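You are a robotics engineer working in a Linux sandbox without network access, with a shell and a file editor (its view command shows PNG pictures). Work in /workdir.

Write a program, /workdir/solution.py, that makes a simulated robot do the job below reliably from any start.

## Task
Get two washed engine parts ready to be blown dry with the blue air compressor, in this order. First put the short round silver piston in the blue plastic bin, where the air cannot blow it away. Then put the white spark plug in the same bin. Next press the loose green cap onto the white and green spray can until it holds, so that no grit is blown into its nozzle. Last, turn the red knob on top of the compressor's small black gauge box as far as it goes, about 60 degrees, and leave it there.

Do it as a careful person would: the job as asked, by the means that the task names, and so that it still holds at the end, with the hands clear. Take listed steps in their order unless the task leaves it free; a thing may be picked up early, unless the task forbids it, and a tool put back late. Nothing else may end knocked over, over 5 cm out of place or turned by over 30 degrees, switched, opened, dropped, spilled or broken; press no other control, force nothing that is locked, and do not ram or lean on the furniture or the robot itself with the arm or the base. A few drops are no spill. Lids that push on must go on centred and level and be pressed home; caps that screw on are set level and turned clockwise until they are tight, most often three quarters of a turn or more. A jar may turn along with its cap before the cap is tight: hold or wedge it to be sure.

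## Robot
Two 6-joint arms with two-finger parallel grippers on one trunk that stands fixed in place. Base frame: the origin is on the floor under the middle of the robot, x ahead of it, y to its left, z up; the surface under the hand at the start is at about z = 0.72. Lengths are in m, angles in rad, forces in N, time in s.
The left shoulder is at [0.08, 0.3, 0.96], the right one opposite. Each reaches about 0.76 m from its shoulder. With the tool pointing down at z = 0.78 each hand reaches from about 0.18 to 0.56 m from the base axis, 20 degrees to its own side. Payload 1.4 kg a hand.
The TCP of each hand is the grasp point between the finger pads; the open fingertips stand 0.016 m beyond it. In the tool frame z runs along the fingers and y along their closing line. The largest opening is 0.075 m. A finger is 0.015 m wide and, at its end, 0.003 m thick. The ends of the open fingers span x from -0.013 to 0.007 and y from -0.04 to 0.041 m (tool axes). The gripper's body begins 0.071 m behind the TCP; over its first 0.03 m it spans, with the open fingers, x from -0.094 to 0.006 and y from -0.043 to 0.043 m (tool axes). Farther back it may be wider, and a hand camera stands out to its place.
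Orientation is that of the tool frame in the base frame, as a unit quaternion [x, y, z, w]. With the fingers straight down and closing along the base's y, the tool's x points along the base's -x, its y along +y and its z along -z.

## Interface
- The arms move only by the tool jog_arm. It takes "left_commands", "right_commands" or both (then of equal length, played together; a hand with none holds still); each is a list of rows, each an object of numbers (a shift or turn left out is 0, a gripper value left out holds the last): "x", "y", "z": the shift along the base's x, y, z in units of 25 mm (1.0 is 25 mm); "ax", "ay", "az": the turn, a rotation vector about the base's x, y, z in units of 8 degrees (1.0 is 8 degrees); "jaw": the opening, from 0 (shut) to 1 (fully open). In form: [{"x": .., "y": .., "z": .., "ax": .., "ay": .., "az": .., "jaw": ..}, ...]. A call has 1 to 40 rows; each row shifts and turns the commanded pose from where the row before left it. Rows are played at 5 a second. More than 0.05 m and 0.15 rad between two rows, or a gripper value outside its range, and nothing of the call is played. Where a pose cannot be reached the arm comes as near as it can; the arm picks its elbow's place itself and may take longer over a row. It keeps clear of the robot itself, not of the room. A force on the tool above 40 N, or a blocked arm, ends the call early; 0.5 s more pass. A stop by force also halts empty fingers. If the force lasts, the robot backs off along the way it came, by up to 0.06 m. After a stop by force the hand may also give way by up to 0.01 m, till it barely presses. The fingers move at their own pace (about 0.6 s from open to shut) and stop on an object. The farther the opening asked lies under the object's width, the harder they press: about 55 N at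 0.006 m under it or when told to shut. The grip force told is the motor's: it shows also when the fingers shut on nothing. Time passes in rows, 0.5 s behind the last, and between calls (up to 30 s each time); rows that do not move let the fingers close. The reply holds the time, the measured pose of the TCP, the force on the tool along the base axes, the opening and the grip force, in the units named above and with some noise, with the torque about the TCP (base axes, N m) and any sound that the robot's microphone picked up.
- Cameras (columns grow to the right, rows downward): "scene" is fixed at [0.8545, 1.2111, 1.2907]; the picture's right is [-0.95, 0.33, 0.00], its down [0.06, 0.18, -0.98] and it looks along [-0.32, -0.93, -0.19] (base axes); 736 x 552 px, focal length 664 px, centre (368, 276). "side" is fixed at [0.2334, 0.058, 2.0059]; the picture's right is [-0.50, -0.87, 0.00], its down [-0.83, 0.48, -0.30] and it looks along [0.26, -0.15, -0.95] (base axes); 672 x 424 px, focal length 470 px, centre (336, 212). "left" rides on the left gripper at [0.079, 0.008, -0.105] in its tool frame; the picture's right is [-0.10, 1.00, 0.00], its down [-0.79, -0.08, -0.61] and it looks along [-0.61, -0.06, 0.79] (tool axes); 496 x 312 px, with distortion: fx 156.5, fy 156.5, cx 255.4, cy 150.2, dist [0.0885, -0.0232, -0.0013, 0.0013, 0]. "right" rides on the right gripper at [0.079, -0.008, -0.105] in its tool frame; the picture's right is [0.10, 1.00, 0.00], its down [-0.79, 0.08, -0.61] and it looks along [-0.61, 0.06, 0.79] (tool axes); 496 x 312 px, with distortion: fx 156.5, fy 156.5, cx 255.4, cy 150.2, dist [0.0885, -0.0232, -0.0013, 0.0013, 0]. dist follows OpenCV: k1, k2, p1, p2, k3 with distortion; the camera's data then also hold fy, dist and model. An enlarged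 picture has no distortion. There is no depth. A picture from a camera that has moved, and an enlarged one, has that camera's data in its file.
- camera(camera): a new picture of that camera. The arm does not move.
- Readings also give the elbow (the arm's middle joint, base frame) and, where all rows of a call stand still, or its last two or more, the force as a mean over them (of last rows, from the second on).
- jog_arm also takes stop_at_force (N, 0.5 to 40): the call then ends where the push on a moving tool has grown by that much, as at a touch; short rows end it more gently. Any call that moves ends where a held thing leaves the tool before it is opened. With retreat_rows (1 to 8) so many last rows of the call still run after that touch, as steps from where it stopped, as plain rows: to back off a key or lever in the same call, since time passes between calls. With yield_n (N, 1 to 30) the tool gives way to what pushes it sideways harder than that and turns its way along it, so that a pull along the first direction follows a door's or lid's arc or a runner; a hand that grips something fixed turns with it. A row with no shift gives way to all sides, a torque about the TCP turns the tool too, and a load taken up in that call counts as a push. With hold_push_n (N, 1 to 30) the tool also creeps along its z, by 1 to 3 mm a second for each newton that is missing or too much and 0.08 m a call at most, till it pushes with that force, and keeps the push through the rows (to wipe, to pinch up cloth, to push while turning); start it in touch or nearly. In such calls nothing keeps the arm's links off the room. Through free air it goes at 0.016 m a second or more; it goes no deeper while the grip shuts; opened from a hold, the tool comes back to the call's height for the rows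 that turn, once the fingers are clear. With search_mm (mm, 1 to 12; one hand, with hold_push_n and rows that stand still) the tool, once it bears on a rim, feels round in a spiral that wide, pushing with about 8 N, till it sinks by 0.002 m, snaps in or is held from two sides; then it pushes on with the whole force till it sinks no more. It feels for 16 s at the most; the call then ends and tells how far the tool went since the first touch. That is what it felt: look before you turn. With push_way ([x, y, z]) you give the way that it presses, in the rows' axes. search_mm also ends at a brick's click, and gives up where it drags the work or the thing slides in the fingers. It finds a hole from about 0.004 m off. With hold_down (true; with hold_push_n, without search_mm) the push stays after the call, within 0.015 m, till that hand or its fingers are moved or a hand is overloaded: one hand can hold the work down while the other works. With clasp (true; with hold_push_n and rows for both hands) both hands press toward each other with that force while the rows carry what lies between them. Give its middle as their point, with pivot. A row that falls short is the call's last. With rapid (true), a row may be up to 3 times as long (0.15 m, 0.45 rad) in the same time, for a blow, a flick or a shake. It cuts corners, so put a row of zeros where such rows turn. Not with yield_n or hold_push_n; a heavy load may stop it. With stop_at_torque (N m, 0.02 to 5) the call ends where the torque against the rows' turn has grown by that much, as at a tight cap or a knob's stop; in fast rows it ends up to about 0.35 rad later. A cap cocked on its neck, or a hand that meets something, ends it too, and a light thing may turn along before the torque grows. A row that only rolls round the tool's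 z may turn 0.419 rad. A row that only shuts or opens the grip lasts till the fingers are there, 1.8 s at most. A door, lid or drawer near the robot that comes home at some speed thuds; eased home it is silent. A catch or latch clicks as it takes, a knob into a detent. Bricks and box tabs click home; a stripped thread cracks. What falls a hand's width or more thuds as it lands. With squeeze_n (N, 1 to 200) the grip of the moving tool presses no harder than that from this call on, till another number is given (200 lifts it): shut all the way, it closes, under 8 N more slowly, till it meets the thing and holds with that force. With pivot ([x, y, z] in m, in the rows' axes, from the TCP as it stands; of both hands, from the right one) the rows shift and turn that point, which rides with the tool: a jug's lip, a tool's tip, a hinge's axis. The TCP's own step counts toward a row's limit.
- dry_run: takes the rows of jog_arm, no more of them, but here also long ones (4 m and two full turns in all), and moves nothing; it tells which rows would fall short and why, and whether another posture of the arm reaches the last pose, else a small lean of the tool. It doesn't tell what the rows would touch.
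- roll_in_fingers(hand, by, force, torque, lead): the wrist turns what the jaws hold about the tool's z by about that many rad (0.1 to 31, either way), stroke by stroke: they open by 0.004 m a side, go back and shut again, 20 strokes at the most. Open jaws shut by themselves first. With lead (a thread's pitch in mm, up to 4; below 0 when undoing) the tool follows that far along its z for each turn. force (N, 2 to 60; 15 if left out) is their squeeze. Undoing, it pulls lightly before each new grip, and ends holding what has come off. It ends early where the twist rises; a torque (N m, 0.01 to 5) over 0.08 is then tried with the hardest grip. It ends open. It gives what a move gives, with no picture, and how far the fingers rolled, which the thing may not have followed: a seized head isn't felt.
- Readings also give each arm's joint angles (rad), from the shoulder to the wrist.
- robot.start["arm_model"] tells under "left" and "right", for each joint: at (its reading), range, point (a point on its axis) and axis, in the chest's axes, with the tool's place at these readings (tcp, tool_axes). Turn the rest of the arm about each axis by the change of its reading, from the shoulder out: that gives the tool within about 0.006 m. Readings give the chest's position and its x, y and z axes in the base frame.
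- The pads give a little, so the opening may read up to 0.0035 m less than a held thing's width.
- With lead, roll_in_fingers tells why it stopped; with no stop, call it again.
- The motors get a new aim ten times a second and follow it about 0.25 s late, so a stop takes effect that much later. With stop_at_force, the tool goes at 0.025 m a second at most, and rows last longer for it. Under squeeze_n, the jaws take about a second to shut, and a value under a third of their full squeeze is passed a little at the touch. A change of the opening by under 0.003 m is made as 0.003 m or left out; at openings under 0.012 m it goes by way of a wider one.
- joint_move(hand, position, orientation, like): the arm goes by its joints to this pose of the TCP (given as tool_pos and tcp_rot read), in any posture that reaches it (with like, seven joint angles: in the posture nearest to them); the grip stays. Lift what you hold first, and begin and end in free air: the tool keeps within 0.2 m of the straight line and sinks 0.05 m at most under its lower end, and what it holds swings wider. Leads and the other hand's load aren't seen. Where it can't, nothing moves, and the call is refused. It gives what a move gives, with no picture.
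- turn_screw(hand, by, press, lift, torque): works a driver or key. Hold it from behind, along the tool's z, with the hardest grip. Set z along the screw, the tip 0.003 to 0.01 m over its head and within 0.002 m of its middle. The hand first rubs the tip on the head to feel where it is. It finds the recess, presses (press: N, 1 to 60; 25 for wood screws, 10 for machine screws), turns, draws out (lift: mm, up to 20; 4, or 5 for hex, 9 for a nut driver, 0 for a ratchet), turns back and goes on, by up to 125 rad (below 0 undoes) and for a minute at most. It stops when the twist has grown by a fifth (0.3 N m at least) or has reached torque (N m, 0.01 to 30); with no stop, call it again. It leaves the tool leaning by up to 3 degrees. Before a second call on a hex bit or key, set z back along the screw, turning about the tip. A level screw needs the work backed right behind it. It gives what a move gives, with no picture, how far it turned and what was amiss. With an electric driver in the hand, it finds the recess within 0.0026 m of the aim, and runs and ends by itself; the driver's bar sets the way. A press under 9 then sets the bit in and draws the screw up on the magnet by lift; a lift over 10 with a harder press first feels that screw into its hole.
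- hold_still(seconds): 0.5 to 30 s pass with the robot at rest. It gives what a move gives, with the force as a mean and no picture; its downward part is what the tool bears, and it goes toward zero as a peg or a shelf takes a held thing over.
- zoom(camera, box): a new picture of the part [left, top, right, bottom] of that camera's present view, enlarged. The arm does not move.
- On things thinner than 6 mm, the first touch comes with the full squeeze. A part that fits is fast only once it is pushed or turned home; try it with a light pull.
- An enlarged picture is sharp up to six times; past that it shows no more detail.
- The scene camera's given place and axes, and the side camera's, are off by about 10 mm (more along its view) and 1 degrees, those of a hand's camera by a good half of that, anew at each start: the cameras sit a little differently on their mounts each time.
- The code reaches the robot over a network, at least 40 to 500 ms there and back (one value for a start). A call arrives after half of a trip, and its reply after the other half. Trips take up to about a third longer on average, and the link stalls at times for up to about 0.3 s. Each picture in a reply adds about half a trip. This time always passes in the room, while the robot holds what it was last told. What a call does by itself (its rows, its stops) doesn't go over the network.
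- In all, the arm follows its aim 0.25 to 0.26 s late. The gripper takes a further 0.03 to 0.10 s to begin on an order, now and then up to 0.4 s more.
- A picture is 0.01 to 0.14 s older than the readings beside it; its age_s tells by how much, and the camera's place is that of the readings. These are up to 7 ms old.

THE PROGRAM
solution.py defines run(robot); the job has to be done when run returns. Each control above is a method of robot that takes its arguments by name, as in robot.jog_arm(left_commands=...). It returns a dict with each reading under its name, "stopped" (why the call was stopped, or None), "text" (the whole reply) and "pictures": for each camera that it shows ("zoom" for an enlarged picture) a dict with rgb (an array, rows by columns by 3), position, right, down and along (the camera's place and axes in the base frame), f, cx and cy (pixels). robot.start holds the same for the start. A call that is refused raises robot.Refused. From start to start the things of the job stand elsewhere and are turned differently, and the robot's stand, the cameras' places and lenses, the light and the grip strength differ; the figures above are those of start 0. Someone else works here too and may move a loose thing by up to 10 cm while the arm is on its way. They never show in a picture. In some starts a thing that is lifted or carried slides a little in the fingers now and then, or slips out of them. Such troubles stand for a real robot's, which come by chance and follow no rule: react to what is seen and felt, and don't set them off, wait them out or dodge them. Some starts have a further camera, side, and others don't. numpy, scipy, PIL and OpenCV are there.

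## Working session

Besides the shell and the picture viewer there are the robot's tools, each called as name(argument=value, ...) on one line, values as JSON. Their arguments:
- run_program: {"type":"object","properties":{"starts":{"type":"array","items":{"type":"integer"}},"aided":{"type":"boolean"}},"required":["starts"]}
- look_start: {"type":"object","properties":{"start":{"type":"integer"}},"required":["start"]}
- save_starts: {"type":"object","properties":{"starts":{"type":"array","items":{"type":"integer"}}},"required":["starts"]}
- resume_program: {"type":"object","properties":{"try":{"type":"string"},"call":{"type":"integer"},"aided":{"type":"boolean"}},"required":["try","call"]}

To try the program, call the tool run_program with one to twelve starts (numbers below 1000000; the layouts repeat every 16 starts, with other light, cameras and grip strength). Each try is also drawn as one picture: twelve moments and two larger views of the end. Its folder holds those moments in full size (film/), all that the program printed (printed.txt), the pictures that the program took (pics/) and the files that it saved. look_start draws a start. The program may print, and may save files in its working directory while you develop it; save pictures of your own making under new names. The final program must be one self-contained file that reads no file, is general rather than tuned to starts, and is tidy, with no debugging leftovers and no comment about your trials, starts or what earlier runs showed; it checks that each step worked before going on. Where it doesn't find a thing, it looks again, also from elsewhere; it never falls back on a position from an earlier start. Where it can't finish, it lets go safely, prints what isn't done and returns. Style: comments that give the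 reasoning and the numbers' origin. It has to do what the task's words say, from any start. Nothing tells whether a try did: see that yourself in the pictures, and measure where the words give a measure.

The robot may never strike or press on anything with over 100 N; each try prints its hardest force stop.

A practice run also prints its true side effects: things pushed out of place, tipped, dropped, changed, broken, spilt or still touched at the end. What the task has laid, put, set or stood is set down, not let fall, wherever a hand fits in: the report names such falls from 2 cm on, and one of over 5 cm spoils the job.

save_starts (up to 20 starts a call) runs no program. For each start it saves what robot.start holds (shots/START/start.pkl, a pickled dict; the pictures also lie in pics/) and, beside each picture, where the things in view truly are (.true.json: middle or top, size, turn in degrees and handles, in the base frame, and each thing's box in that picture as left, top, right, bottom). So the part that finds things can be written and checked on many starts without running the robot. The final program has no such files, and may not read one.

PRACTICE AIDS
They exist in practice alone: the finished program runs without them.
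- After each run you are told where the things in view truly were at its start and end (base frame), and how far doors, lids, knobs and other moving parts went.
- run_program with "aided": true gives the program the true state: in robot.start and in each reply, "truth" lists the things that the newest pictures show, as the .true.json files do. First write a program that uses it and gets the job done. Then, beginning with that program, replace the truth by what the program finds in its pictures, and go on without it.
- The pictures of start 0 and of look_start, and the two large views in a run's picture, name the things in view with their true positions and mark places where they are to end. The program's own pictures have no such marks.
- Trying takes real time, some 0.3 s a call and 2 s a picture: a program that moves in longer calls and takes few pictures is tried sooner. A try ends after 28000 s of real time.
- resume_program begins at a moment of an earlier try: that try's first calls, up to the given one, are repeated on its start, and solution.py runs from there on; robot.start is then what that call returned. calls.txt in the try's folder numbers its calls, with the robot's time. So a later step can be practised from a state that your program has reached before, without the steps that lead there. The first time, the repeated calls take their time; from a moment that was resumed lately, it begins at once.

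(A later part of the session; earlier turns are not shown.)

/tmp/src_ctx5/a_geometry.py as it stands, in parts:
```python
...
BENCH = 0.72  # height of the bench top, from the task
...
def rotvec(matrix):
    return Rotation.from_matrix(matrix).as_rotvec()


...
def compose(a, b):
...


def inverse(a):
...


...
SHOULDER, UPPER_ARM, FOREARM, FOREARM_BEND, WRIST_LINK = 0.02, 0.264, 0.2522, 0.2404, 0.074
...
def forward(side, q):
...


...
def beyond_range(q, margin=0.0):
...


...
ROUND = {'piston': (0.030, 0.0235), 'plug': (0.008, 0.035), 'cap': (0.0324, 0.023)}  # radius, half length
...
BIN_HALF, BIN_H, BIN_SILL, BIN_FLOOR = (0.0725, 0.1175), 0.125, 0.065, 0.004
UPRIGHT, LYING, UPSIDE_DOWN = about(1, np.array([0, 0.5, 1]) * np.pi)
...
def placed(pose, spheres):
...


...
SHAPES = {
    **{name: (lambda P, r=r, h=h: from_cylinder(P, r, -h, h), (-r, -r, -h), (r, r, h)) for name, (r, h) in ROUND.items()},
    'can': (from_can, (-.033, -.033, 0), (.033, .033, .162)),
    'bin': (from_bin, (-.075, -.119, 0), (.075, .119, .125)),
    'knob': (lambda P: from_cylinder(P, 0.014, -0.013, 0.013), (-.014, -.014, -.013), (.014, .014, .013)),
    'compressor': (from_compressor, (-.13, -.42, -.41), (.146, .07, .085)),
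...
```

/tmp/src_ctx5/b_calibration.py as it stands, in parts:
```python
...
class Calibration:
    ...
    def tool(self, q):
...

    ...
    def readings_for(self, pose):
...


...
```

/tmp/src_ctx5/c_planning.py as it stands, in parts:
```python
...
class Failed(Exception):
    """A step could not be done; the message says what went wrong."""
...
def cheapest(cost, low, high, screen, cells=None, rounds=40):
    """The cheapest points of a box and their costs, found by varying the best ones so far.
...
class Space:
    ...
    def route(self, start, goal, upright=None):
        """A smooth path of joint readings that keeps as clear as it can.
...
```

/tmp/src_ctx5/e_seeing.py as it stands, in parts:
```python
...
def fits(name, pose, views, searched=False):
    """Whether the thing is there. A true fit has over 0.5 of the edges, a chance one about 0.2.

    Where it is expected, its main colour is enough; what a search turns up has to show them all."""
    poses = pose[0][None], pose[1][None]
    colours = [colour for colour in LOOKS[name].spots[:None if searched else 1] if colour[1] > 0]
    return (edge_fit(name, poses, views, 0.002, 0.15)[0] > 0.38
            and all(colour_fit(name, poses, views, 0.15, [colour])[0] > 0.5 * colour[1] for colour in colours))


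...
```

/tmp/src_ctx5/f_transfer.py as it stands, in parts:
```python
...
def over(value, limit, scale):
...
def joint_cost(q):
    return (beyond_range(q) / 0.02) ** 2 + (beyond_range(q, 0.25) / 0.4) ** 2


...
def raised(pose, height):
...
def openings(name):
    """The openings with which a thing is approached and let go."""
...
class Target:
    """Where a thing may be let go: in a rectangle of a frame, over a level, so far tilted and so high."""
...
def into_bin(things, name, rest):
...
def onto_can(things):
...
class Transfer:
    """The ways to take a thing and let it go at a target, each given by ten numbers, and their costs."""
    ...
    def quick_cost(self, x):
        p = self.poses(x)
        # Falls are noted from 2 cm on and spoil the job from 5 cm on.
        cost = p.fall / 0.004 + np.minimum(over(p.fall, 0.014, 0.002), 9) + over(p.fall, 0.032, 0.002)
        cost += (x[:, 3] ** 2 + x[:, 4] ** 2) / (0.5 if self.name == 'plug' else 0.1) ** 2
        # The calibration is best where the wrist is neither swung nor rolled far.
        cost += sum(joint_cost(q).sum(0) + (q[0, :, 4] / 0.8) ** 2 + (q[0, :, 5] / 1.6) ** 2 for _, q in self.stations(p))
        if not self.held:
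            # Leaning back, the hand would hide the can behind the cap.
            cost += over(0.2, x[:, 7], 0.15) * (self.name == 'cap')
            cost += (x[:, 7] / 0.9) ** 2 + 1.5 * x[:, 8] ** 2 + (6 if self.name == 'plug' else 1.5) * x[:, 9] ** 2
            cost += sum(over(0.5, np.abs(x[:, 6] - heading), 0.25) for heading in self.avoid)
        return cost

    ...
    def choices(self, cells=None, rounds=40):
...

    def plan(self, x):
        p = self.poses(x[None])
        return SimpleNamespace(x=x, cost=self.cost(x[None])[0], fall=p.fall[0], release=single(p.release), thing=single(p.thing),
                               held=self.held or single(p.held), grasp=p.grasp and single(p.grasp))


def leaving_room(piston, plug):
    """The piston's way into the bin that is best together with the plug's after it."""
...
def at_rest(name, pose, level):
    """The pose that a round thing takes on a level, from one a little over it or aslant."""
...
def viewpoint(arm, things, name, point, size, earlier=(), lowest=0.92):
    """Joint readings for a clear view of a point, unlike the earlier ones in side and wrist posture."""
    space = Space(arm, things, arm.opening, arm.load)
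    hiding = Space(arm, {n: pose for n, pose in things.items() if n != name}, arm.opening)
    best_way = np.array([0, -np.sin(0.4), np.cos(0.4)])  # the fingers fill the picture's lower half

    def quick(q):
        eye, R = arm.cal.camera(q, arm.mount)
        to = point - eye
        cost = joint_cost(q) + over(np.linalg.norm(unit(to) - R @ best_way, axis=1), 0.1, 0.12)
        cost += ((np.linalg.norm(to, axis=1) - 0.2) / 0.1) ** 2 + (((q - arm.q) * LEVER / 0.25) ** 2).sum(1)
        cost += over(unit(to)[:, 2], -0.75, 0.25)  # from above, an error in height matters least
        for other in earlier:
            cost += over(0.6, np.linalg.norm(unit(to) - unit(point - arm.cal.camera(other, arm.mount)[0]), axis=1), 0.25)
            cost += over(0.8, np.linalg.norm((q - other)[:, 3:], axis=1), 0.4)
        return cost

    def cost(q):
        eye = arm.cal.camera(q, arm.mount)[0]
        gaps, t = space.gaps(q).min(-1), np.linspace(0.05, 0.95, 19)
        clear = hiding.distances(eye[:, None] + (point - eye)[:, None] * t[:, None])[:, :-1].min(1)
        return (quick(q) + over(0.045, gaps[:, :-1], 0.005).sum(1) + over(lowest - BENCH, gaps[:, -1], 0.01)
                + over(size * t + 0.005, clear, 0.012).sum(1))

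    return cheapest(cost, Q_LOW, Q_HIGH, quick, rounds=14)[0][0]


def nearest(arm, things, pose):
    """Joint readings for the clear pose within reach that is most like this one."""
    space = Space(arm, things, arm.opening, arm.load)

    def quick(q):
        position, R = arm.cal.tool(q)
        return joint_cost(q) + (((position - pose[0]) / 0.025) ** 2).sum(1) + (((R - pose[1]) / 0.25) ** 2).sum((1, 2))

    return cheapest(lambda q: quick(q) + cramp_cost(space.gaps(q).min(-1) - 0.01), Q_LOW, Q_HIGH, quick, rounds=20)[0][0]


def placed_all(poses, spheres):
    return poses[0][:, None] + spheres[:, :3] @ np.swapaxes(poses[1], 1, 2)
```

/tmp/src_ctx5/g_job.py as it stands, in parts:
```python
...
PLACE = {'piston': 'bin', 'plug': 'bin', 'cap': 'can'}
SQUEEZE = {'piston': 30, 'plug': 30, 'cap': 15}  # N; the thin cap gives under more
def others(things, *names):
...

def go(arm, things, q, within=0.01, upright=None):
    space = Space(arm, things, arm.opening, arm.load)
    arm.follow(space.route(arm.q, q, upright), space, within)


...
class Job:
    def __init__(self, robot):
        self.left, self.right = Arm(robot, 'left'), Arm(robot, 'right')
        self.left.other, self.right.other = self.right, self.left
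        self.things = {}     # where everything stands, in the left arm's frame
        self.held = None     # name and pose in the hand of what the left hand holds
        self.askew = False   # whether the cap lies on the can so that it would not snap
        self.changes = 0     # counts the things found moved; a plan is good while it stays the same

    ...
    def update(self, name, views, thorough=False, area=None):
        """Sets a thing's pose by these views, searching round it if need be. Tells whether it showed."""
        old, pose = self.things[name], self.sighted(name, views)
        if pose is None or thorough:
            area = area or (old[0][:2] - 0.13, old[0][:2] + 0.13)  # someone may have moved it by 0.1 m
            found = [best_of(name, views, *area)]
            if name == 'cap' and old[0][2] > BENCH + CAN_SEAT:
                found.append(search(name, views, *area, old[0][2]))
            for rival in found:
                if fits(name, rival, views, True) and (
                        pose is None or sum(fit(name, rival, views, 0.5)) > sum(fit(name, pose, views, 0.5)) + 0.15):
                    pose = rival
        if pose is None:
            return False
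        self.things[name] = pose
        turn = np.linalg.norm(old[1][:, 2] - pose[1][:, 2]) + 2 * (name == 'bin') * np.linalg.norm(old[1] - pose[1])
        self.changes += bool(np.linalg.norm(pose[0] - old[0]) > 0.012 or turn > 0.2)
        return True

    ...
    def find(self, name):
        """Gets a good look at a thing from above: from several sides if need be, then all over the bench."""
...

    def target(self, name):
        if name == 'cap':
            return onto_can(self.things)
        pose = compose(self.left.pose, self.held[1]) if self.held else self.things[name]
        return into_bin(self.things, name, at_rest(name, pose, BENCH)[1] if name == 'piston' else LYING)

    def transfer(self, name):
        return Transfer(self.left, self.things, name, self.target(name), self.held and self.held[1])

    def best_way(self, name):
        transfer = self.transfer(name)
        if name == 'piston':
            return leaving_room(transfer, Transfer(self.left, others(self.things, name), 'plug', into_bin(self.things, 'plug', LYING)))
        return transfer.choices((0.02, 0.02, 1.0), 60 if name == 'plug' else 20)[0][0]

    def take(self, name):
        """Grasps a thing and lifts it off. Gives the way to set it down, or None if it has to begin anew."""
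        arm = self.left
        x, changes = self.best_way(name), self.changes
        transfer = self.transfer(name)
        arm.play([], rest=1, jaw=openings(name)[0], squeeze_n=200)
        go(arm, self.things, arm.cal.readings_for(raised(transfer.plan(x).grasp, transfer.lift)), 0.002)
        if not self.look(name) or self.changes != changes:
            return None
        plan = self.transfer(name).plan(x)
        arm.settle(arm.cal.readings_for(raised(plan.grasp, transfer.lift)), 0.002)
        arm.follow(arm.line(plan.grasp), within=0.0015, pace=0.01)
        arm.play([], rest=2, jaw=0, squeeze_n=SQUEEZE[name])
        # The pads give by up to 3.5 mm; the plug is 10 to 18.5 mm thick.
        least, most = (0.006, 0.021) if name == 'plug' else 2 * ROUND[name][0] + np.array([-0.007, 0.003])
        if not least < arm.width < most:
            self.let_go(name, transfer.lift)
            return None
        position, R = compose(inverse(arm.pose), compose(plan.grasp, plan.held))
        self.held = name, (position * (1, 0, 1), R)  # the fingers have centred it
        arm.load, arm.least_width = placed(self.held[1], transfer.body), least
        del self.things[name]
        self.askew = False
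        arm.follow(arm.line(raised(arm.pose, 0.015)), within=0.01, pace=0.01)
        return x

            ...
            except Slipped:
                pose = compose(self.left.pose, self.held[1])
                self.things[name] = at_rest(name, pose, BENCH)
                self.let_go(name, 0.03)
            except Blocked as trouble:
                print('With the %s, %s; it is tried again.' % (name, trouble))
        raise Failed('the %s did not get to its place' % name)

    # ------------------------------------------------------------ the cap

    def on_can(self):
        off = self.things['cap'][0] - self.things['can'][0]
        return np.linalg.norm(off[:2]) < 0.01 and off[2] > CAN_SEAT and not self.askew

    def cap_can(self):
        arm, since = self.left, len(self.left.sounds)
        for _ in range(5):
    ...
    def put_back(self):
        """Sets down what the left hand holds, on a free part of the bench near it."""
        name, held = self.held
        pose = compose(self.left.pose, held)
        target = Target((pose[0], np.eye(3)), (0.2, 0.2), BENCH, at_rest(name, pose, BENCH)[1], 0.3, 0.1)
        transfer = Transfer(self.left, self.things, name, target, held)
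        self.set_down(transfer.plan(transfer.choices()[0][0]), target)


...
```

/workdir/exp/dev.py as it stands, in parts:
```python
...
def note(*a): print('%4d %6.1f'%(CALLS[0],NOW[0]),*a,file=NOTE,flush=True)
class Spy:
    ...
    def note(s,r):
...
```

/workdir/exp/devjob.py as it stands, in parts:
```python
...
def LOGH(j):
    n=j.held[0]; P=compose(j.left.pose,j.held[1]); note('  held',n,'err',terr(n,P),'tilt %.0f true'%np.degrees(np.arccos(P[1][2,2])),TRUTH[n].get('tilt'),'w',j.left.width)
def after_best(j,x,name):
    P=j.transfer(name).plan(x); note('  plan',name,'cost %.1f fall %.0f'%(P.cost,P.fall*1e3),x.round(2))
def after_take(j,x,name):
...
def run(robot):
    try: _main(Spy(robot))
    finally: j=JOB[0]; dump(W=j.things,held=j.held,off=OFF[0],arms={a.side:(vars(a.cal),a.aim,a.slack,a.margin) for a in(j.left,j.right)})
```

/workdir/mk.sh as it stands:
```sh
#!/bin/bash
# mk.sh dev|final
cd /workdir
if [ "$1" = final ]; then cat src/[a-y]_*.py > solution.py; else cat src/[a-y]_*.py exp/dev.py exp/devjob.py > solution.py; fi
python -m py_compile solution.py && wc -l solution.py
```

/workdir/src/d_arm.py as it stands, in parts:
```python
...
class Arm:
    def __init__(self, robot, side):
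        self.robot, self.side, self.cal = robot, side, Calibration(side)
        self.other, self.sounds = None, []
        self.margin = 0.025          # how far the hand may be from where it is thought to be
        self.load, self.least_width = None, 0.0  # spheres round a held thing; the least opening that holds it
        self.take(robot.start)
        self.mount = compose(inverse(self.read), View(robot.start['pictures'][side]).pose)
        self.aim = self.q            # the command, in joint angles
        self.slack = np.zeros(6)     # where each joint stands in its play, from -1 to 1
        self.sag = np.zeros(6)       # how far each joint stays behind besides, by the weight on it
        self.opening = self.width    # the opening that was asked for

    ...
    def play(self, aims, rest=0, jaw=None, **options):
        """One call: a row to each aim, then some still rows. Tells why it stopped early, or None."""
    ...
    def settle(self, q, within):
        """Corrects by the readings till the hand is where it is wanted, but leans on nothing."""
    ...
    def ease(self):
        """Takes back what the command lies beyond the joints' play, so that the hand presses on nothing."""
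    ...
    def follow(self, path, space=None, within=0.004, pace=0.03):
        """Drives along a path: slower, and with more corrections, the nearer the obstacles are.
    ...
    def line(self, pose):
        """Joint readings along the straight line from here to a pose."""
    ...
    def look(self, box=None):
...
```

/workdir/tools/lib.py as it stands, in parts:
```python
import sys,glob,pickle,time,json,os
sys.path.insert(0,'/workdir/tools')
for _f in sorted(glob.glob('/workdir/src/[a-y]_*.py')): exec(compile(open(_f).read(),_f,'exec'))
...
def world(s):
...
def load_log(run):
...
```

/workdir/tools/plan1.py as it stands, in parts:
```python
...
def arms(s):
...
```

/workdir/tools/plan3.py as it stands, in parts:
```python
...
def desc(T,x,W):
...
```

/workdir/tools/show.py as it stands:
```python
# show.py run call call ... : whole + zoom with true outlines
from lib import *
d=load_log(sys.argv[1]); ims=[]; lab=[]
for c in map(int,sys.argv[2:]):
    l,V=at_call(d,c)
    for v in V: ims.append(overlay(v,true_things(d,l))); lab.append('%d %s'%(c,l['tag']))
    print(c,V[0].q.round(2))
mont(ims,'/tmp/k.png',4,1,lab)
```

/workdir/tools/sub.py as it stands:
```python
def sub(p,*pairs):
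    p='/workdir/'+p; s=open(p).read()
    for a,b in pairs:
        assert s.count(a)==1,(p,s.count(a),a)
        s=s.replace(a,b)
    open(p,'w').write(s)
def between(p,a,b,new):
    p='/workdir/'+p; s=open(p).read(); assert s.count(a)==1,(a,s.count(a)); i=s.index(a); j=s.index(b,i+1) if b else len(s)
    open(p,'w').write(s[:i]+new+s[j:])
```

```bash
cd /workdir; cat > /tmp/e2.py <<'EOF'
import sys; sys.path.insert(0,'/workdir/tools')
from sub import *
sub('src/d_arm.py',
('''        self.load, self.least_width = None, 0.0  # spheres round a held thing; the least opening that holds it
''','''        self.load = None             # spheres round a held thing, in the tool frame
        self.upright = None          # its axis there, if that is to stay near the vertical
        self.least_width = 0.0       # the least opening that holds it
'''))
sub('src/e_seeing.py',
('''    Where it is expected, its main colour is enough; what a search turns up has to show them all."""''',
 '''    Where it is expected, less will do; what a search turns up also has to show all its colours."""'''),
('''0.002, 0.15)[0] > 0.38
''','''0.002, 0.15)[0] > (0.48 if searched else 0.38)
'''))
sub('src/f_transfer.py',
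('''    return (beyond_range(q) / 0.02) ** 2 + (beyond_range(q, 0.25) / 0.4) ** 2
''','''    return (beyond_range(q) / 0.02) ** 2 + (beyond_range(q, 0.25) / 0.4) ** 2 + over(FOREARM_BEND + 0.6, q[..., 2], 0.25)
'''),
('''    def plan(self, x):''','''    def adapted(self, x):
        """The best set-down close to one that was chosen before the latest looks."""
        span = np.array([0.004, 0.004, 0.1, 0.05, 0.05, 0.01, 0, 0, 0, 0])
        return cheapest(self.cost, np.maximum(x - span, self.low), np.minimum(x + span, self.high), self.quick_cost, rounds=6)[0][0]

    def plan(self, x):'''),
('''  # the fingers fill the picture's lower half
''','''  # the fingers fill the picture's lower half
    best_range = 0.3 if name == 'bin' else 0.2
'''),
('''(np.linalg.norm(to, axis=1) - 0.2) / 0.1)''','''(np.linalg.norm(to, axis=1) - best_range) / 0.1)'''),
('''        for other in earlier:
''','''        if arm.upright is not None:
            cost += over(np.linalg.norm((arm.cal.tool(q)[1] @ arm.upright)[:, :2], axis=1), 0.2, 0.2)
        for other in earlier:
'''))
between('src/f_transfer.py','def nearest(','def placed_all','')
sub('src/g_job.py',
('''def go(arm, things, q, within=0.01, upright=None):''','''def go(arm, things, q, within=0.01):'''),
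('''space.route(arm.q, q, upright)''','''space.route(arm.q, q, arm.upright)'''),
('''        self.held = None     # name and pose in the hand of what the left hand holds
''','''        self.held = None     # what the left hand holds: its name, its pose in the hand, how it is to rest
        self.tried = []      # name, place and heading of each grasp that was begun
'''),
('''            area = area or (old[0][:2] - 0.13, old[0][:2] + 0.13)  # someone may have moved it by 0.1 m
''','''            reach = 0.1 + SHAPES[name][2][1] + 0.01  # someone may have moved it by 0.1 m
            area = area or (old[0][:2] - reach, old[0][:2] + reach)
'''),
('''        self.things[name] = pose
        turn = np.linalg.norm(old[1][:, 2] - pose[1][:, 2]) + 2 * (name == 'bin') * np.linalg.norm(old[1] - pose[1])
        self.changes += bool(np.linalg.norm(pose[0] - old[0]) > 0.012 or turn > 0.2)
''','''        turn = np.linalg.norm(old[1] - pose[1]) if name == 'bin' else np.linalg.norm(old[1][:, 2] - pose[1][:, 2])
        shift = np.linalg.norm(pose[0] - old[0]) + turn * SHAPES[name][2][2] * 0.7
        # The survey's many views place the bin better than a single look does.
        if name != 'bin' or shift > 0.006:
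            self.things[name] = pose
        self.changes += bool(shift > 0.014)
'''))
between('src/g_job.py','    def target(self, name):','    # ------------------------------------------------------------ the cap','''    def target(self, name):
        if name == 'cap':
            return onto_can(self.things)
        return into_bin(self.things, name, self.held.rest if self.held else at_rest(name, self.things[name], BENCH)[1])

    def transfer(self, name, avoid=()):
        return Transfer(self.left, self.things, name, self.target(name), self.held and self.held.pose, avoid)

    def best_way(self, name, avoid=()):
        transfer = self.transfer(name, avoid)
        if name == 'piston':
            return leaving_room(transfer, Transfer(self.left, others(self.things, name), 'plug', into_bin(self.things, 'plug', LYING)))
        return transfer.choices((0.02, 0.02, 1.0), 60 if name == 'plug' else 20)[0][0]

    def take(self, name):
        """Grasps a thing and lifts it off. Gives the way to set it down, or None if it has to begin anew."""
        arm, place = self.left, self.things[name][0]
        # A grasp that has come to nothing at this place is tried from another side.
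        avoid = [heading for what, where, heading in self.tried if what == name and np.linalg.norm(where - place) < 0.01]
        x, changes, transfer = self.best_way(name, avoid), self.changes, self.transfer(name)
        self.tried.append((name, place, x[6]))
        arm.play([], rest=1, jaw=openings(name)[0], squeeze_n=200)
        go(arm, self.things, arm.cal.readings_for(raised(transfer.plan(x).grasp, transfer.lift)), 0.002)
        # The last look shows whether it was moved meanwhile. If that has misled twice, the look from above stands.
        if len(avoid) != 2 and (not self.look(name) or self.changes != changes):
            return None
        plan = self.transfer(name).plan(x)
        arm.settle(arm.cal.readings_for(raised(plan.grasp, transfer.lift)), 0.002)
        arm.follow(arm.line(plan.grasp), within=0.0015, pace=0.01)
        arm.play([], rest=2, jaw=0, squeeze_n=SQUEEZE[name])
        # The pads give by up to 3.5 mm; the plug is 10 to 18.5 mm thick.
        least, most = (0.006, 0.021) if name == 'plug' else 2 * ROUND[name][0] + np.array([-0.007, 0.003])
        if not least < arm.width < most:
            self.let_go(name, transfer.lift)
            return None
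        position, R = compose(inverse(arm.pose), compose(plan.grasp, plan.held))
        rest = at_rest(name, self.things.pop(name), BENCH)[1]
        self.held = SimpleNamespace(name=name, pose=(position * (1, 0, 1), R), rest=rest)  # the fingers have centred it
        arm.load, arm.least_width = placed(self.held.pose, transfer.body), least
        arm.upright = R[:, 2] if abs(rest[2, 2]) > 0.7 else None  # should it slip, it will land standing
        self.askew = False
        arm.follow(arm.line(raised(arm.pose, 0.015)), within=0.01, pace=0.01)
        return x

    def put(self, name, x):
        """Carries the held thing to its place and sets it down, unless that place has to be sought anew."""
        arm, changes = self.left, self.changes
        self.find(PLACE[name])
        x = self.best_way(name) if x is None or self.changes != changes else self.transfer(name).adapted(x)
        if name == 'cap':
            # A look from right over the can has the same errors as the hand there, so they cancel.
            transfer, changes = self.transfer(name), self.changes
            go(arm, self.things, arm.cal.readings_for(raised(transfer.plan(x).release, transfer.target.hover)), 0.003)
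            self.look('can')
            if self.changes != changes:
                return
        transfer = self.transfer(name)
        self.set_down(transfer.plan(x), transfer.target)

    def set_down(self, plan, target):
        arm, name = self.left, self.held.name
        go(arm, self.things, arm.cal.readings_for(raised(plan.release, target.hover)), 0.003)
        # The last correction is made just short of the touch: after it, it would only build up a push.
        arm.follow(arm.line(raised(plan.release, 0.02 if target.onto else 0.008)), within=0.0015, pace=0.008)
        arm.follow(arm.line(raised(plan.release, 0.001)), within=None, pace=0.008)
        arm.ease()
        self.things[name] = at_rest(name, plan.thing, target.level)
        self.let_go(name, 0.025 if name == 'plug' else 0.05)

    def let_go(self, name, rise):
        arm = self.left
        self.held = arm.load = arm.upright = None
        arm.play([], rest=2, jaw=openings(name)[1], squeeze_n=200)
        arm.follow(arm.line(raised(arm.pose, rise)), within=0.004, pace=0.008)

    def carry(self, name, arrived):
        """Takes a thing to its place, again if it is lost on the way, till it is seen to have arrived."""
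        for _ in range(12):
            try:
                x = None
                if not self.held:
                    self.find(name)
                    if arrived():
                        return
                    x = self.take(name)
                if self.held:
                    self.put(name, x)
            except Slipped:
                self.things[name] = at_rest(name, compose(self.left.pose, self.held.pose), BENCH)
                self.let_go(name, 0.03)
            except Blocked as trouble:
                print('With the %s, %s; it is tried again.' % (name, trouble))
        raise Failed('the %s did not get to its place' % name)

''')
sub('src/g_job.py',
('''        name, held = self.held
        pose = compose(self.left.pose, held)
        target = Target((pose[0], np.eye(3)), (0.2, 0.2), BENCH, at_rest(name, pose, BENCH)[1], 0.3, 0.1)
        transfer = Transfer(self.left, self.things, name, target, held)
''','''        target = Target((self.left.pose[0], np.eye(3)), (0.2, 0.2), BENCH, self.held.rest, 0.3, 0.1)
        transfer = Transfer(self.left, self.things, self.held.name, target, self.held.pose)
'''))
sub('exp/devjob.py',
("n=j.held[0]; P=compose(j.left.pose,j.held[1])","n=j.held.name; P=compose(j.left.pose,j.held.pose)"),
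("def after_best(j,x,name):","def after_best(j,x,name,*a):"),
("note('  plan',name,'cost %.1f fall %.0f'%(P.cost,P.fall*1e3),x.round(2))","note('  plan',name,'cost %.1f fall %.0f bend %.2f'%(P.cost,P.fall*1e3,j.left.cal.readings_for(P.release)[2]-FOREARM_BEND),x.round(2))"),
("held=j.held,","held=j.held and vars(j.held),"))
EOF
python /tmp/e2.py; ./mk.sh dev
cat > tools/plan4.py <<'EOF'
from plan1 import arms
from lib import *
from plan3 import desc
for s in map(int,sys.argv[1:]):
    L,R=arms(s); L.margin=0; W=world(s); W.pop('knob'); t0=time.time(); W2={n:p for n,p in W.items() if n!='piston'}
    A=Transfer(L,W,'piston',into_bin(W,'piston',UPRIGHT)); B=Transfer(L,W2,'plug',into_bin(W,'plug',LYING))
    x=leaving_room(A,B); W3=dict(W2,piston=at_rest('piston',A.plan(x).thing,BENCH+BIN_FLOOR))
    B=Transfer(L,W3,'plug',into_bin(W,'plug',LYING)); y=B.choices((.02,.02,1.),60)[0][0]
    print(s,desc(A,x,W),'|',desc(B,y,W3),'%.0fs'%(time.time()-t0),flush=True)
EOF
cd tools; export OMP_NUM_THREADS=1 OPENBLAS_NUM_THREADS=1; (python plan4.py 2 4 5 0 > /tmp/p1.txt 2>&1 &  python plan4.py 9 12 1 3 > /tmp/p2.txt 2>&1; wait); cat /tmp/p1.txt /tmp/p2.txt
```

```text
1753 solution.py
2 pis c 37.2 fall 32 clr  6/37 h  -1 l 56 1.0  0.1 > xy -24 -54 h -34 p-14 r -4 up 26 el0.33 | plu c 12.4 fall 16 clr  7/47 h -18 l 49 0.9  0.2 > xy  -0  22 h -11 p 11 r -4 up  9 el0.41 36s
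4 pis c 13.8 fall 15 clr  7/28 h -19 l 55 1.0  0.5 > xy  20  13 h   8 p -1 r -3 up 13 el0.39 | plu c 28.1 fall 34 clr  7/27 h  45 l 26 0.1 -0.5 > xy  10 -48 h  -0 p-25 r-19 up 21 el0.33 40s
5 pis c 15.4 fall 16 clr  7/79 h   3 l 57 1.0 -1.0 > xy -24   0 h -18 p -1 r -1 up 15 el0.32 | plu c 33.2 fall 35 clr  6/58 h  25 l 41 0.6 -0.4 > xy -24 -62 h -14 p-11 r -3 up 28 el0.30 36s
0 pis c  5.2 fall  2 clr  9/76 h  -7 l 40 0.9 -0.5 > xy  -3  25 h  14 p -0 r -4 up  0 el0.52 | plu c  2.1 fall  0 clr 17/18 h -74 l 37 0.5 -0.0 > xy -34 -41 h -60 p  0 r 15 up  0 el1.08 46s
9 pis c 30.6 fall 22 clr  6/42 h  24 l 57 0.8 -0.3 > xy -23 -56 h -13 p -7 r -3 up 18 el0.29 | plu c 10.9 fall 16 clr  7/46 h -74 l 26 0.0 -0.1 > xy  23  12 h -74 p -3 r 25 up 14 el0.44 43s
12 pis c 16.8 fall 15 clr  6/92 h  -3 l 48 0.7  1.0 > xy -15  24 h -21 p  3 r -2 up 14 el0.50 | plu c 32.6 fall 35 clr  8/56 h  19 l 50 0.3 -0.6 > xy  23 -40 h -80 p 22 r 42 up 26 el0.34 41s
1 pis c 12.3 fall 14 clr  6/28 h  -6 l 56 0.6 -0.8 > xy -23 -69 h -39 p -5 r -4 up 10 el0.59 | plu c  9.1 fall  9 clr  9/ 9 h -72 l 27 0.7 -0.8 > xy   9  41 h -24 p  1 r -2 up  9 el0.62 36s
3 pis c  6.6 fall 12 clr  9/68 h   5 l 49 0.7  0.5 > xy  11   0 h -39 p  1 r  2 up 10 el0.52 | plu c  8.2 fall 12 clr  8/25 h  -5 l 43 0.3  0.3 > xy  -4 -57 h -40 p  8 r  6 up  7 el0.46 35s
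```

```bash
cd /workdir; python - <<'EOF'
import sys; sys.path.insert(0,'/workdir/tools')
from sub import *
sub('src/f_transfer.py',('over(FOREARM_BEND + 0.6, q[..., 2], 0.25)','over(FOREARM_BEND + 0.6, q[..., 2], 0.35)'),('over(p.fall, 0.032, 0.002)','over(p.fall, 0.028, 0.002)'))
EOF
cd tools; export OMP_NUM_THREADS=1 OPENBLAS_NUM_THREADS=1; (python plan4.py 2 4 5 6 7 8 > /tmp/p1.txt 2>&1 &  python plan4.py 9 12 10 11 13 14 15 > /tmp/p2.txt 2>&1; wait); cat /tmp/p1.txt /tmp/p2.txt
```

```text
2 pis c 36.3 fall 28 clr  5/39 h   9 l 56 1.0 -0.9 > xy -25 -58 h -35 p-13 r  2 up 22 el0.40 | plu c 12.2 fall 16 clr  6/33 h -52 l 25 0.1  0.2 > xy  28  44 h -11 p-13 r  8 up  8 el0.41 37s
4 pis c 11.9 fall 15 clr  8/29 h -11 l 52 1.0  0.2 > xy  12 -16 h  -1 p -1 r -5 up 12 el0.33 | plu c 25.6 fall 29 clr  7/13 h -61 l 17 0.4  0.0 > xy  45  57 h -85 p -8 r 38 up 25 el0.34 40s
5 pis c 14.0 fall 16 clr  7/78 h  18 l 57 1.0 -1.0 > xy -23   1 h -19 p  0 r -0 up 16 el0.31 | plu c 35.4 fall 32 clr  6/30 h  19 l 50 0.1  0.8 > xy -15 -65 h -16 p -4 r -1 up 30 el0.30 37s
6 pis c  1.6 fall  0 clr 12/19 h  -8 l 27 0.5  0.2 > xy -12  12 h  -2 p -0 r  0 up  0 el0.57 | plu c  2.1 fall  0 clr 15/41 h   3 l 38 0.1 -0.0 > xy  31 -59 h -69 p -0 r 18 up  0 el0.54 36s
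7 pis c  1.0 fall  0 clr 14/95 h   2 l 21 0.4 -0.2 > xy -18  11 h   3 p -0 r -0 up  0 el0.57 | plu c  1.7 fall  0 clr 15/37 h  13 l 35 0.2  0.1 > xy  30 -59 h -63 p -0 r 17 up  0 el0.68 36s
8 pis c  1.0 fall  0 clr 14/38 h  12 l 19 0.3  0.1 > xy  21  26 h  -3 p -0 r -0 up  0 el0.57 | plu c  1.2 fall  0 clr 20/48 h  74 l 25 0.2 -0.0 > xy -11 -57 h -83 p -0 r  8 up  0 el0.84 35s
9 pis c 28.9 fall 27 clr  6/49 h -17 l 56 0.6  0.9 > xy -24 -62 h -11 p-10 r -3 up 22 el0.34 | plu c  9.9 fall 16 clr  8/48 h -81 l -0 0.1 -0.1 > xy  22   1 h -80 p-25 r 29 up  3 el0.42 43s
12 pis c 33.6 fall 29 clr  6/74 h  35 l 57 0.9  0.3 > xy -24 -56 h -27 p-11 r -4 up 23 el0.29 | plu c 13.2 fall 15 clr  7/41 h -21 l 30 0.6 -0.1 > xy  14   1 h -92 p  6 r 31 up 13 el0.33 41s
10 pis c  6.0 fall  6 clr  8/63 h  -4 l 41 0.7 -0.5 > xy  -6  12 h  18 p -2 r -3 up  4 el0.51 | plu c  2.0 fall  0 clr 13/23 h -58 l 24 0.4 -0.0 > xy -27 -63 h -63 p  0 r 15 up  0 el0.67 36s
11 pis c  2.9 fall  1 clr  9/88 h   4 l 38 0.7 -0.4 > xy  -1 -41 h -19 p -1 r -1 up  0 el0.53 | plu c  5.3 fall 14 clr  9/40 h -55 l 24 0.1 -0.1 > xy  -9  57 h -19 p-13 r  6 up  6 el0.55 35s
13 pis c  2.3 fall  0 clr  9/52 h   6 l 33 0.4 -0.4 > xy  -7  30 h -21 p -0 r  1 up  0 el0.51 | plu c  4.9 fall  1 clr  9/11 h  81 l 31 0.2 -0.3 > xy  33 -45 h -88 p -2 r 24 up  0 el0.47 36s
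14 pis c  3.0 fall  1 clr  9/50 h  -9 l 17 0.2  0.1 > xy -24 -45 h -94 p -0 r  1 up  0 el0.51 | plu c  3.3 fall  3 clr  9/35 h -34 l 29 0.6 -0.0 > xy -10  38 h -22 p  0 r 10 up  3 el0.48 36s
15 pis c  9.5 fall 12 clr  8/81 h  -5 l 47 0.4 -0.9 > xy  11  12 h -55 p  5 r  5 up  9 el0.44 | plu c  2.3 fall  0 clr 15/17 h -88 l 26 0.4 -0.1 > xy  34 -62 h   9 p -0 r-19 up  0 el0.60 44s
```

```bash
cd /workdir; ./mk.sh dev; grep -n "over(FOREARM_BEND\|0.028, 0.002" src/f_transfer.py | cut -c1-60; cp -r src /tmp/src_ctx6a
```

```text
1753 solution.py
12:    return (beyond_range(q) / 0.02) ** 2 + (beyond_range(
117:        cost = p.fall / 0.004 + np.minimum(over(p.fall, 
```

run_program(starts=[2,5,9,4], aided=true)

```text
start 2: the program ran to its end; ended at 521 s after 295 calls; force stops 0; side effects: none; picture: runs/025_start2/film.png
truly, at the start (base frame, m): piston middle [0.493, 0.223, 0.743], turned -59.0 degrees; parts bin middle [0.688, 0.044, 0.782], turned 79.0 degrees; spark plug middle [0.475, 0.14, 0.728], turned -90.0 degrees; chain lube can middle [0.419, 0.011, 0.801], turned -176.0 degrees; air compressor switch middle [0.572, -0.23, 1.126], turned to 0.0 degrees (shut 0.0, open 60.0); air compressor middle [0.58, -0.441, 1.001], turned -90.0 degrees; lid middle [0.48, -0.08, 0.743], turned -90.0 degrees
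truly, at the end (base frame, m): piston middle [0.738, 0.018, 0.747], turned -55.0 degrees; parts bin middle [0.688, 0.044, 0.782], turned 80.0 degrees; spark plug middle [0.637, 0.049, 0.733], turned -105.0 degrees; chain lube can middle [0.42, 0.01, 0.801], turned -176.0 degrees; air compressor switch middle [0.572, -0.23, 1.126], turned to 60.0 degrees (shut 0.0, open 60.0); air compressor middle [0.58, -0.441, 1.001], turned -90.0 degrees; lid middle [0.42, 0.01, 0.873], turned -43.0 degrees
truly, parts that move: air compressor switch turns from 0 (shut) to 60 (open) degrees: 0 at the start, 0 to 60 on the way, 60 at the end
The job is done.

start 5: the program ran to its end; ended at 446 s after 254 calls; force stops 0; side effects: none; picture: runs/025_start5/film.png
truly, at the start (base frame, m): piston middle [0.616, 0.324, 0.743], turned 145.0 degrees; parts bin middle [0.702, 0.045, 0.782], turned 166.0 degrees; spark plug middle [0.475, 0.14, 0.728], turned -90.0 degrees; chain lube can middle [0.475, 0.006, 0.801], turned 95.0 degrees; air compressor switch middle [0.572, -0.23, 1.126], turned to 0.0 degrees (shut 0.0, open 60.0); air compressor middle [0.58, -0.441, 1.001], turned -90.0 degrees; lid middle [0.48, -0.08, 0.743], turned -90.0 degrees; hammer middle [0.479, 0.826, 0.738], turned 113.0 degrees
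truly, at the end (base frame, m): piston middle [0.707, 0.042, 0.747], turned 112.0 degrees; parts bin middle [0.702, 0.045, 0.782], turned 166.0 degrees; spark plug middle [0.697, 0.113, 0.733], turned -75.0 degrees; chain lube can middle [0.475, 0.006, 0.801], turned 95.0 degrees; air compressor switch middle [0.572, -0.23, 1.126], turned to 0.0 degrees (shut 0.0, open 60.0); lid middle [0.457, 0.016, 0.872], turned -81.0 degrees; air compressor middle [0.58, -0.441, 1.001], turned -90.0 degrees
truly, parts that move: air compressor switch turns from 0 (shut) to 60 (open) degrees: 0 at the start, 0 to 0 on the way, 0 at the end
Stopped, because the cap was not found. Not done: press the cap onto the can; turn the knob.

start 9: the program ran to its end; ended at 615 s after 325 calls; force stops 0; side effects: none; picture: runs/025_start9/film.png
truly, at the start (base frame, m): piston middle [0.501, 0.285, 0.743], turned 156.0 degrees; parts bin middle [0.657, 0.0, 0.782], turned 100.0 degrees; spark plug middle [0.475, 0.19, 0.728], turned -90.0 degrees; chain lube can middle [0.381, 0.104, 0.801], turned -3.0 degrees; air compressor switch middle [0.572, -0.18, 1.126], turned to 0.0 degrees (shut 0.0, open 60.0); air compressor middle [0.58, -0.391, 1.001], turned -90.0 degrees; lid middle [0.48, -0.03, 0.743], turned -90.0 degrees
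truly, at the end (base frame, m): piston middle [0.697, -0.008, 0.747], turned 138.0 degrees; parts bin middle [0.657, 0.0, 0.782], turned 99.0 degrees; spark plug middle [0.63, -0.004, 0.733], turned -171.0 degrees; chain lube can middle [0.381, 0.104, 0.801], turned -3.0 degrees; air compressor switch middle [0.572, -0.18, 1.126], turned to 60.0 degrees (shut 0.0, open 60.0); air compressor middle [0.58, -0.391, 1.001], turned -90.0 degrees; lid middle [0.381, 0.104, 0.873], turned -105.0 degrees
truly, parts that move: air compressor switch turns from 0 (shut) to 60 (open) degrees: 0 at the start, 0 to 60 on the way, 60 at the end
The job is done.

start 4: the program ran to its end; ended at 701 s after 332 calls; force stops 0; side effects: none; picture: runs/025_start4/film.png
truly, at the start (base frame, m): piston middle [0.544, 0.248, 0.743], turned 75.0 degrees; parts bin middle [0.68, 0.04, 0.782], turned 0.0 degrees; spark plug middle [0.475, 0.19, 0.728], turned -90.0 degrees; chain lube can middle [0.545, 0.098, 0.801], turned 62.0 degrees; air compressor switch middle [0.572, -0.18, 1.126], turned to 0.0 degrees (shut 0.0, open 60.0); air compressor middle [0.58, -0.391, 1.001], turned -90.0 degrees; lid middle [0.48, -0.03, 0.743], turned -90.0 degrees
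truly, at the end (base frame, m): piston middle [0.691, 0.058, 0.747], turned 83.0 degrees; parts bin middle [0.68, 0.04, 0.782], turned 0.0 degrees; spark plug middle [0.665, -0.055, 0.732], turned -113.0 degrees; chain lube can middle [0.548, 0.098, 0.801], turned 62.0 degrees; air compressor switch middle [0.572, -0.18, 1.126], turned to 60.0 degrees (shut 0.0, open 60.0); air compressor middle [0.58, -0.391, 1.001], turned -90.0 degrees; lid middle [0.548, 0.098, 0.873], turned -57.0 degrees
truly, parts that move: air compressor switch turns from 0 (shut) to 60 (open) degrees: 0 at the start, 0 to 60 on the way, 60 at the end
The job is done.
```

```bash
cd /workdir; grep -n "" runs/025_start5/notes.txt | sed -n '/find cap/,$p' | cut -d: -f2- | cut -c1-170
```

```text
 136  262.9 > find cap
 140  268.8   update cap True err [-4. -2.  0.] fit [0.83 0.93] shown 1.00 up 1 ch 2 find cap
 140  268.8 > take cap
 140  268.8   plan cap cost 4.4 fall 0 bend 0.86 [ 0.    0.   -0.72  0.    0.    0.   -0.91  0.35  0.44  0.12]
 143  281.0    settle off [ 1.4 -0.4  4.2] within 0.003 calls 1 take cap
 150  287.1   update cap True err [-4. -1.  0.] fit [0.8  0.93] shown 0.70 up 1 ch 2 take cap
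 153  292.1    !! cap [0.479, -0.081, 0.743] -> [0.476, -0.079, 0.75] -89.0 1  take cap
 154  292.1   held cap err [-1.  1.  0.] tilt 1 true 1 w 0.065
 154  292.1 > put cap
 154  292.1 > find can
 155  295.0    !! cap [0.476, -0.079, 0.751] -> [0.481, -0.083, 0.769] -89.0 1  find can
 156  296.5    !! cap [0.481, -0.083, 0.769] -> [0.486, -0.087, 0.797] -88.0 4  find can
 156  296.5    settle off [-0.6 -0.2  3.9] within 0.003 calls 0 find can
 157  298.0    !! cap [0.486, -0.087, 0.797] -> [0.49, -0.088, 0.811] -87.0 5  find can
 158  301.5    !! cap [0.49, -0.088, 0.811] -> [0.456, -0.006, 0.949] -79.0 5  find can
 161  302.3   update can True err [ 2.  1. -0.] fit [0.76 0.28] shown 0.79 up 1 ch 2 find can
 161  302.3   held cap err [-1.  3.  0.] tilt 5 true 5 w 0.065
 162  305.4    !! cap [0.456, -0.006, 0.949] -> [0.479, 0.005, 0.922] -79.0 1  put cap
 163  306.2    !! cap [0.479, 0.005, 0.922] -> [0.478, 0.007, 0.914] -79.0 0  put cap
 167  307.8   update can True err [ 1. -0. -0.] fit [0.73 0.24] shown 0.65 up 1 ch 2 put cap
 167  307.8   held cap err [-1.  2. -0.] tilt 0 true 0 w 0.065
 167  307.8 > set_down 
 168  309.8    !! cap [0.477, 0.006, 0.914] -> [0.479, 0.004, 0.915] -79.0 0  set_down 
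 169  310.6    !! cap [0.479, 0.004, 0.915] -> [0.476, 0.006, 0.913] -79.0 1  set_down 
 170  311.9    !! cap [0.476, 0.006, 0.913] -> [0.478, 0.005, 0.891] -79.0 0  set_down 
 172  313.9    !! cap [0.478, 0.005, 0.892] -> [0.478, 0.005, 0.875] -79.0 0  set_down 
 173  314.9 > let_go cap
 174  314.9   held cap err [-2.  1. -1.] tilt 0 true 0 w 0.065
 174  314.9   F [ 0.7 -1.   2. ]
 175  316.1    !! cap [0.477, 0.005, 0.875] -> [0.457, 0.016, 0.872] -81.0 29  let_go cap
 176  318.1 > find cap
 180  325.8   update cap True err [ -11.    1. -129.] fit [0.68 0.87] shown 0.56 up 1 ch 3 find cap
 185  336.3   update cap False err [ -11.    1. -129.] fit [0.07 0.15] shown 0.80 up 1 ch 3 find cap
 189  342.6   update cap False err [ -11.    1. -129.] fit [0.09 0.  ] shown 0.80 up 1 ch 3 find cap
 193  350.3   update can False err [ 1. -0. -0.] fit [0.22 0.  ] shown 0.82 up 1 ch 3 find cap
 193  350.3   update cap False err [ -11.    1. -129.] fit [-0.08  0.13] shown 0.80 up 1 ch 3 find cap
 242  416.4   update cap False err [ -11.    1. -129.] fit [0.08 0.06] shown 0.63 up 1 ch 3 find cap
 246  430.7   update can False err [ 1. -0. -0.] fit [0.19 0.  ] shown 0.85 up 1 ch 3 find cap
 246  430.7   update cap False err [ -11.    1. -129.] fit [-0.09  0.  ] shown 0.63 up 1 ch 3 find cap
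 250  438.5   update can False err [ 1. -0. -0.] fit [0.13 0.  ] shown 0.81 up 1 ch 3 find cap
 250  438.5   update cap False err [ -11.    1. -129.] fit [0.16 0.  ] shown 0.78 up 1 ch 3 find cap
 254  445.8   update can False err [ 1. -0. -0.] fit [0.2  0.03] shown 0.78 up 1 ch 3 find cap
 254  445.8   update cap False err [ -11.    1. -129.] fit [0.05 0.19] shown 0.80 up 1 ch 3 find cap
 254  445.8    XX find cap Failed the cap was not found
```

View /workdir/runs/025_start5/film.png

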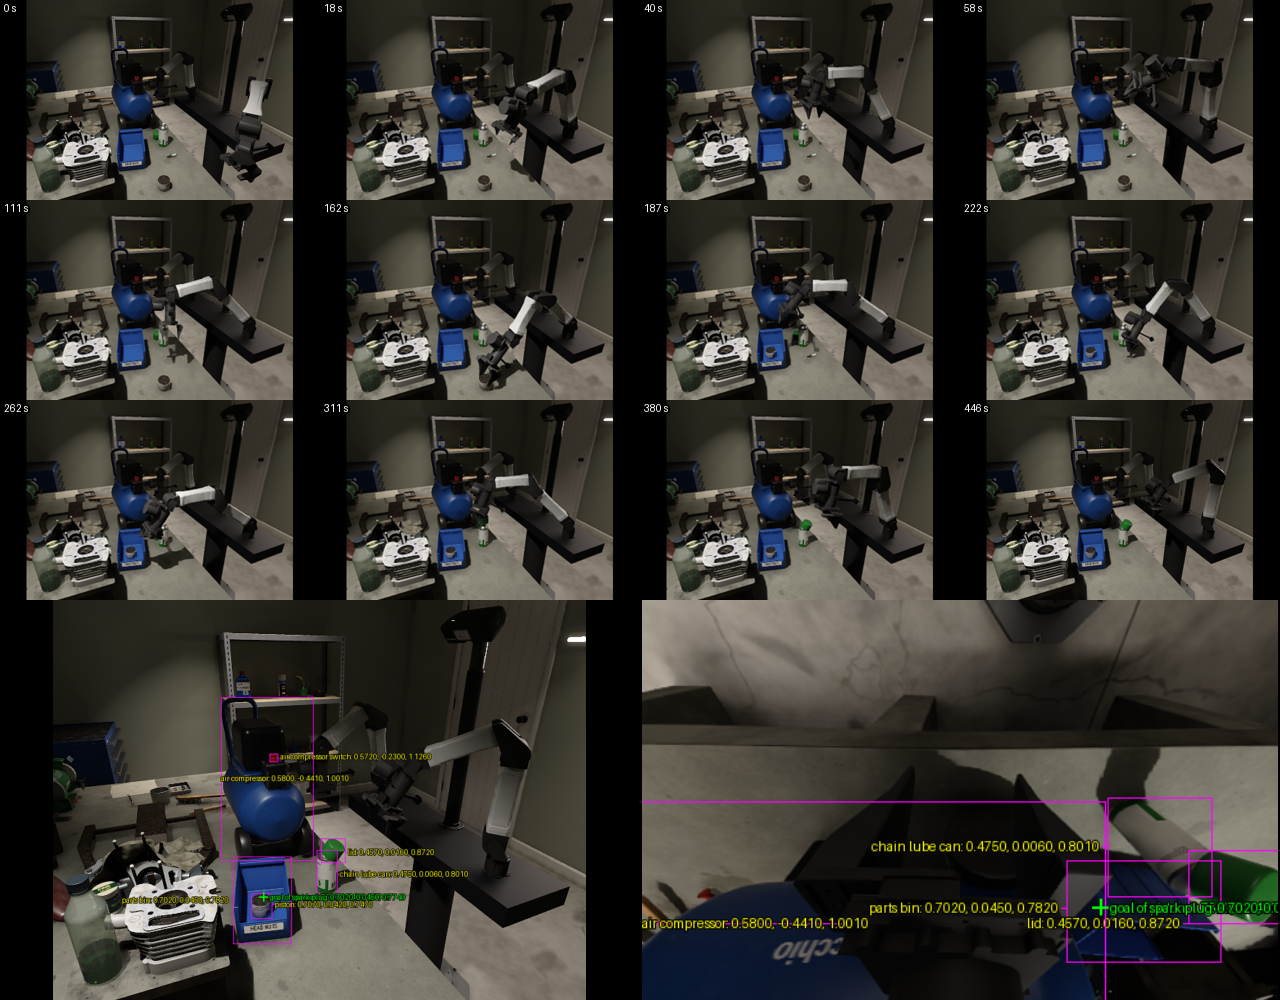

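```bash
cd /workdir/tools; cat > rel.py <<'EOF'
from lib import *
d=load_log(sys.argv[1]); a,b=map(int,sys.argv[2:4])
for p in d['plays']:
    if a<=p['call']<=b:
        P,R=forward(p['side'],p['q']); P0,R0=forward(p['side'],p['q0']); A=forward(p['side'],p['aim'])[0]
        print(p['call'],p['tag'],len(p['aims']),p['k'],'P',(P*1e3).round(1),'d',((P-P0)*1e3).round(1),'turn',np.degrees(rotvec(R@R0.T)).round(1),'lag',((A-P)*1e3).round(1),((p['aim']-p['q'])*1e3).round(0),'F',p['F'],'w',p['w'])
EOF
python rel.py 025_start5 168 176; python show.py 025_start5 167 174 180; for s in 2 9 4; do grep -A4 -B3 "> let_go cap" ../runs/025_start$s/notes.txt | cut -c1-130; done
```

```text
168 set_down  4 {} P [473.5  -6.6 918.8] d [-0.6 -4.8  0.9] turn [-0.2 -0.3 -0.3] lag [-1.  -0.3 -8.2] [-2. 16.  1. -2. -2.  1.] F [2.1, -0.1, 1.3] w 0.065
169 set_down  1 {} P [472.6  -3.2 918.5] d [-0.9  3.4 -0.3] turn [0.5 0.4 0.1] lag [1.8 1.4 6.2] [  4. -11.  -4.   3.  -0.   4.] F [9.0, -6.8, 1.2] w 0.065
170 set_down  4 {} P [474.3  -4.1 896.3] d [  1.7  -0.9 -22.2] turn [-0.5 -0.3  0.2] lag [ 0.4 -1.1  7.2] [ -0. -15.   2.  -2.   4.  -1.] F [9.2, -7.5, 1.0] w 0.065
171 set_down  1 {} P [472.8  -5.7 897.3] d [-1.5 -1.6  1. ] turn [ 0.  -0.1 -0.2] lag [-0.6 -1.4 10. ] [ -3. -14. -12.  14.  -1.   2.] F [5.1, -2.5, -1.1] w 0.065
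172 set_down  3 {} P [473.5  -4.2 878.8] d [  0.7   1.5 -18.5] turn [0.2 0.1 0.3] lag [-0.3  1.  -6.1] [ 1. 12.  1. -2.  2.  6.] F [-0.2, -0.9, 1.8] w 0.065
173 set_down  1 {'rest': 1} P [473.4  -4.2 878.8] d [-0.1  0.  -0. ] turn [-0. -0. -0.] lag [-0.2  1.  -6.1] [ 1. 12.  0. -2.  2.  6.] F [0.7, -1.0, 2.0] w 0.065
175 let_go cap 0 {'rest': 2, 'jaw': 0.075, 'squeeze_n': 200} P [473.7  -3.8 877.5] d [ 0.3  0.4 -1.3] turn [-0. -0.  0.] lag [-0.5  0.6 -4.8] [ 0. 12. -4.  3.  2.  5.] F [0.0, -0.8, 2.0] w 0.0749
176 let_go cap 7 {} P [473.5  -2.9 926. ] d [-0.2  0.9 48.5] turn [ 0. -0. -0.] lag [ 0.1  1.2 -3. ] [  2.  17. -21.  19.   2.   6.] F [4.3, -2.5, 0.8] w 0.0749
167 [-0.63  0.8   0.95  1.   -0.01  0.01]
174 [-0.64  0.81  1.1   0.84 -0.01  0.  ]
180 [-0.84  0.46  0.94  1.35 -0.26  1.65]
 167  306.7    !! cap [0.417, 0.009, 0.921] -> [0.42, 0.011, 0.919] -43.0 0  set_down 
 168  308.1    !! cap [0.42, 0.011, 0.919] -> [0.419, 0.01, 0.897] -43.0 0  set_down 
 169  309.3    !! cap [0.419, 0.01, 0.897] -> [0.42, 0.01, 0.875] -43.0 1  set_down 
 170  310.3 > let_go cap
 171  310.3   held cap err [ 2.  1. -2.] tilt 0 true 1 w 0.0651
 171  310.3   F [ 0.2 -0.5  1.3]
 173  313.6 > find cap
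 178  322.8   update cap True err [-1.  1.  0.] fit [0.8  0.89] shown 0.95 up 1 ch 0 find cap
 171  344.5    !! cap [0.383, 0.103, 0.914] -> [0.382, 0.104, 0.917] -104.0 0  set_down 
 172  346.0    !! cap [0.382, 0.104, 0.917] -> [0.384, 0.101, 0.894] -104.0 0  set_down 
 173  347.3    !! cap [0.384, 0.101, 0.894] -> [0.385, 0.102, 0.876] -104.0 2  set_down 
 174  348.3 > let_go cap
 175  348.3   held cap err [ 2. -0. -2.] tilt 0 true 2 w 0.065
 175  348.3   F [-0.4 -0.3  2.3]
 176  349.9    !! cap [0.385, 0.102, 0.876] -> [0.381, 0.104, 0.874] -105.0 0  let_go cap
 177  352.0 > find cap
 176  380.8    !! cap [0.545, 0.1, 0.913] -> [0.546, 0.098, 0.893] -57.0 2  set_down 
 178  383.6    !! can [0.545, 0.098, 0.801] -> [0.548, 0.098, 0.801] 62.0 0  set_down 
 178  383.6    !! cap [0.546, 0.099, 0.893] -> [0.547, 0.098, 0.874] -57.0 1  set_down 
 179  384.9 > let_go cap
 180  384.9   held cap err [2. 0. 1.] tilt 0 true 1 w 0.0642
 180  384.9   F [-5.4  1.7 -0.6]
 183  391.3 > find cap
 187  399.9   update cap True err [1. 0. 0.] fit [0.79 0.68] shown 0.81 up 1 ch 1 find cap
```

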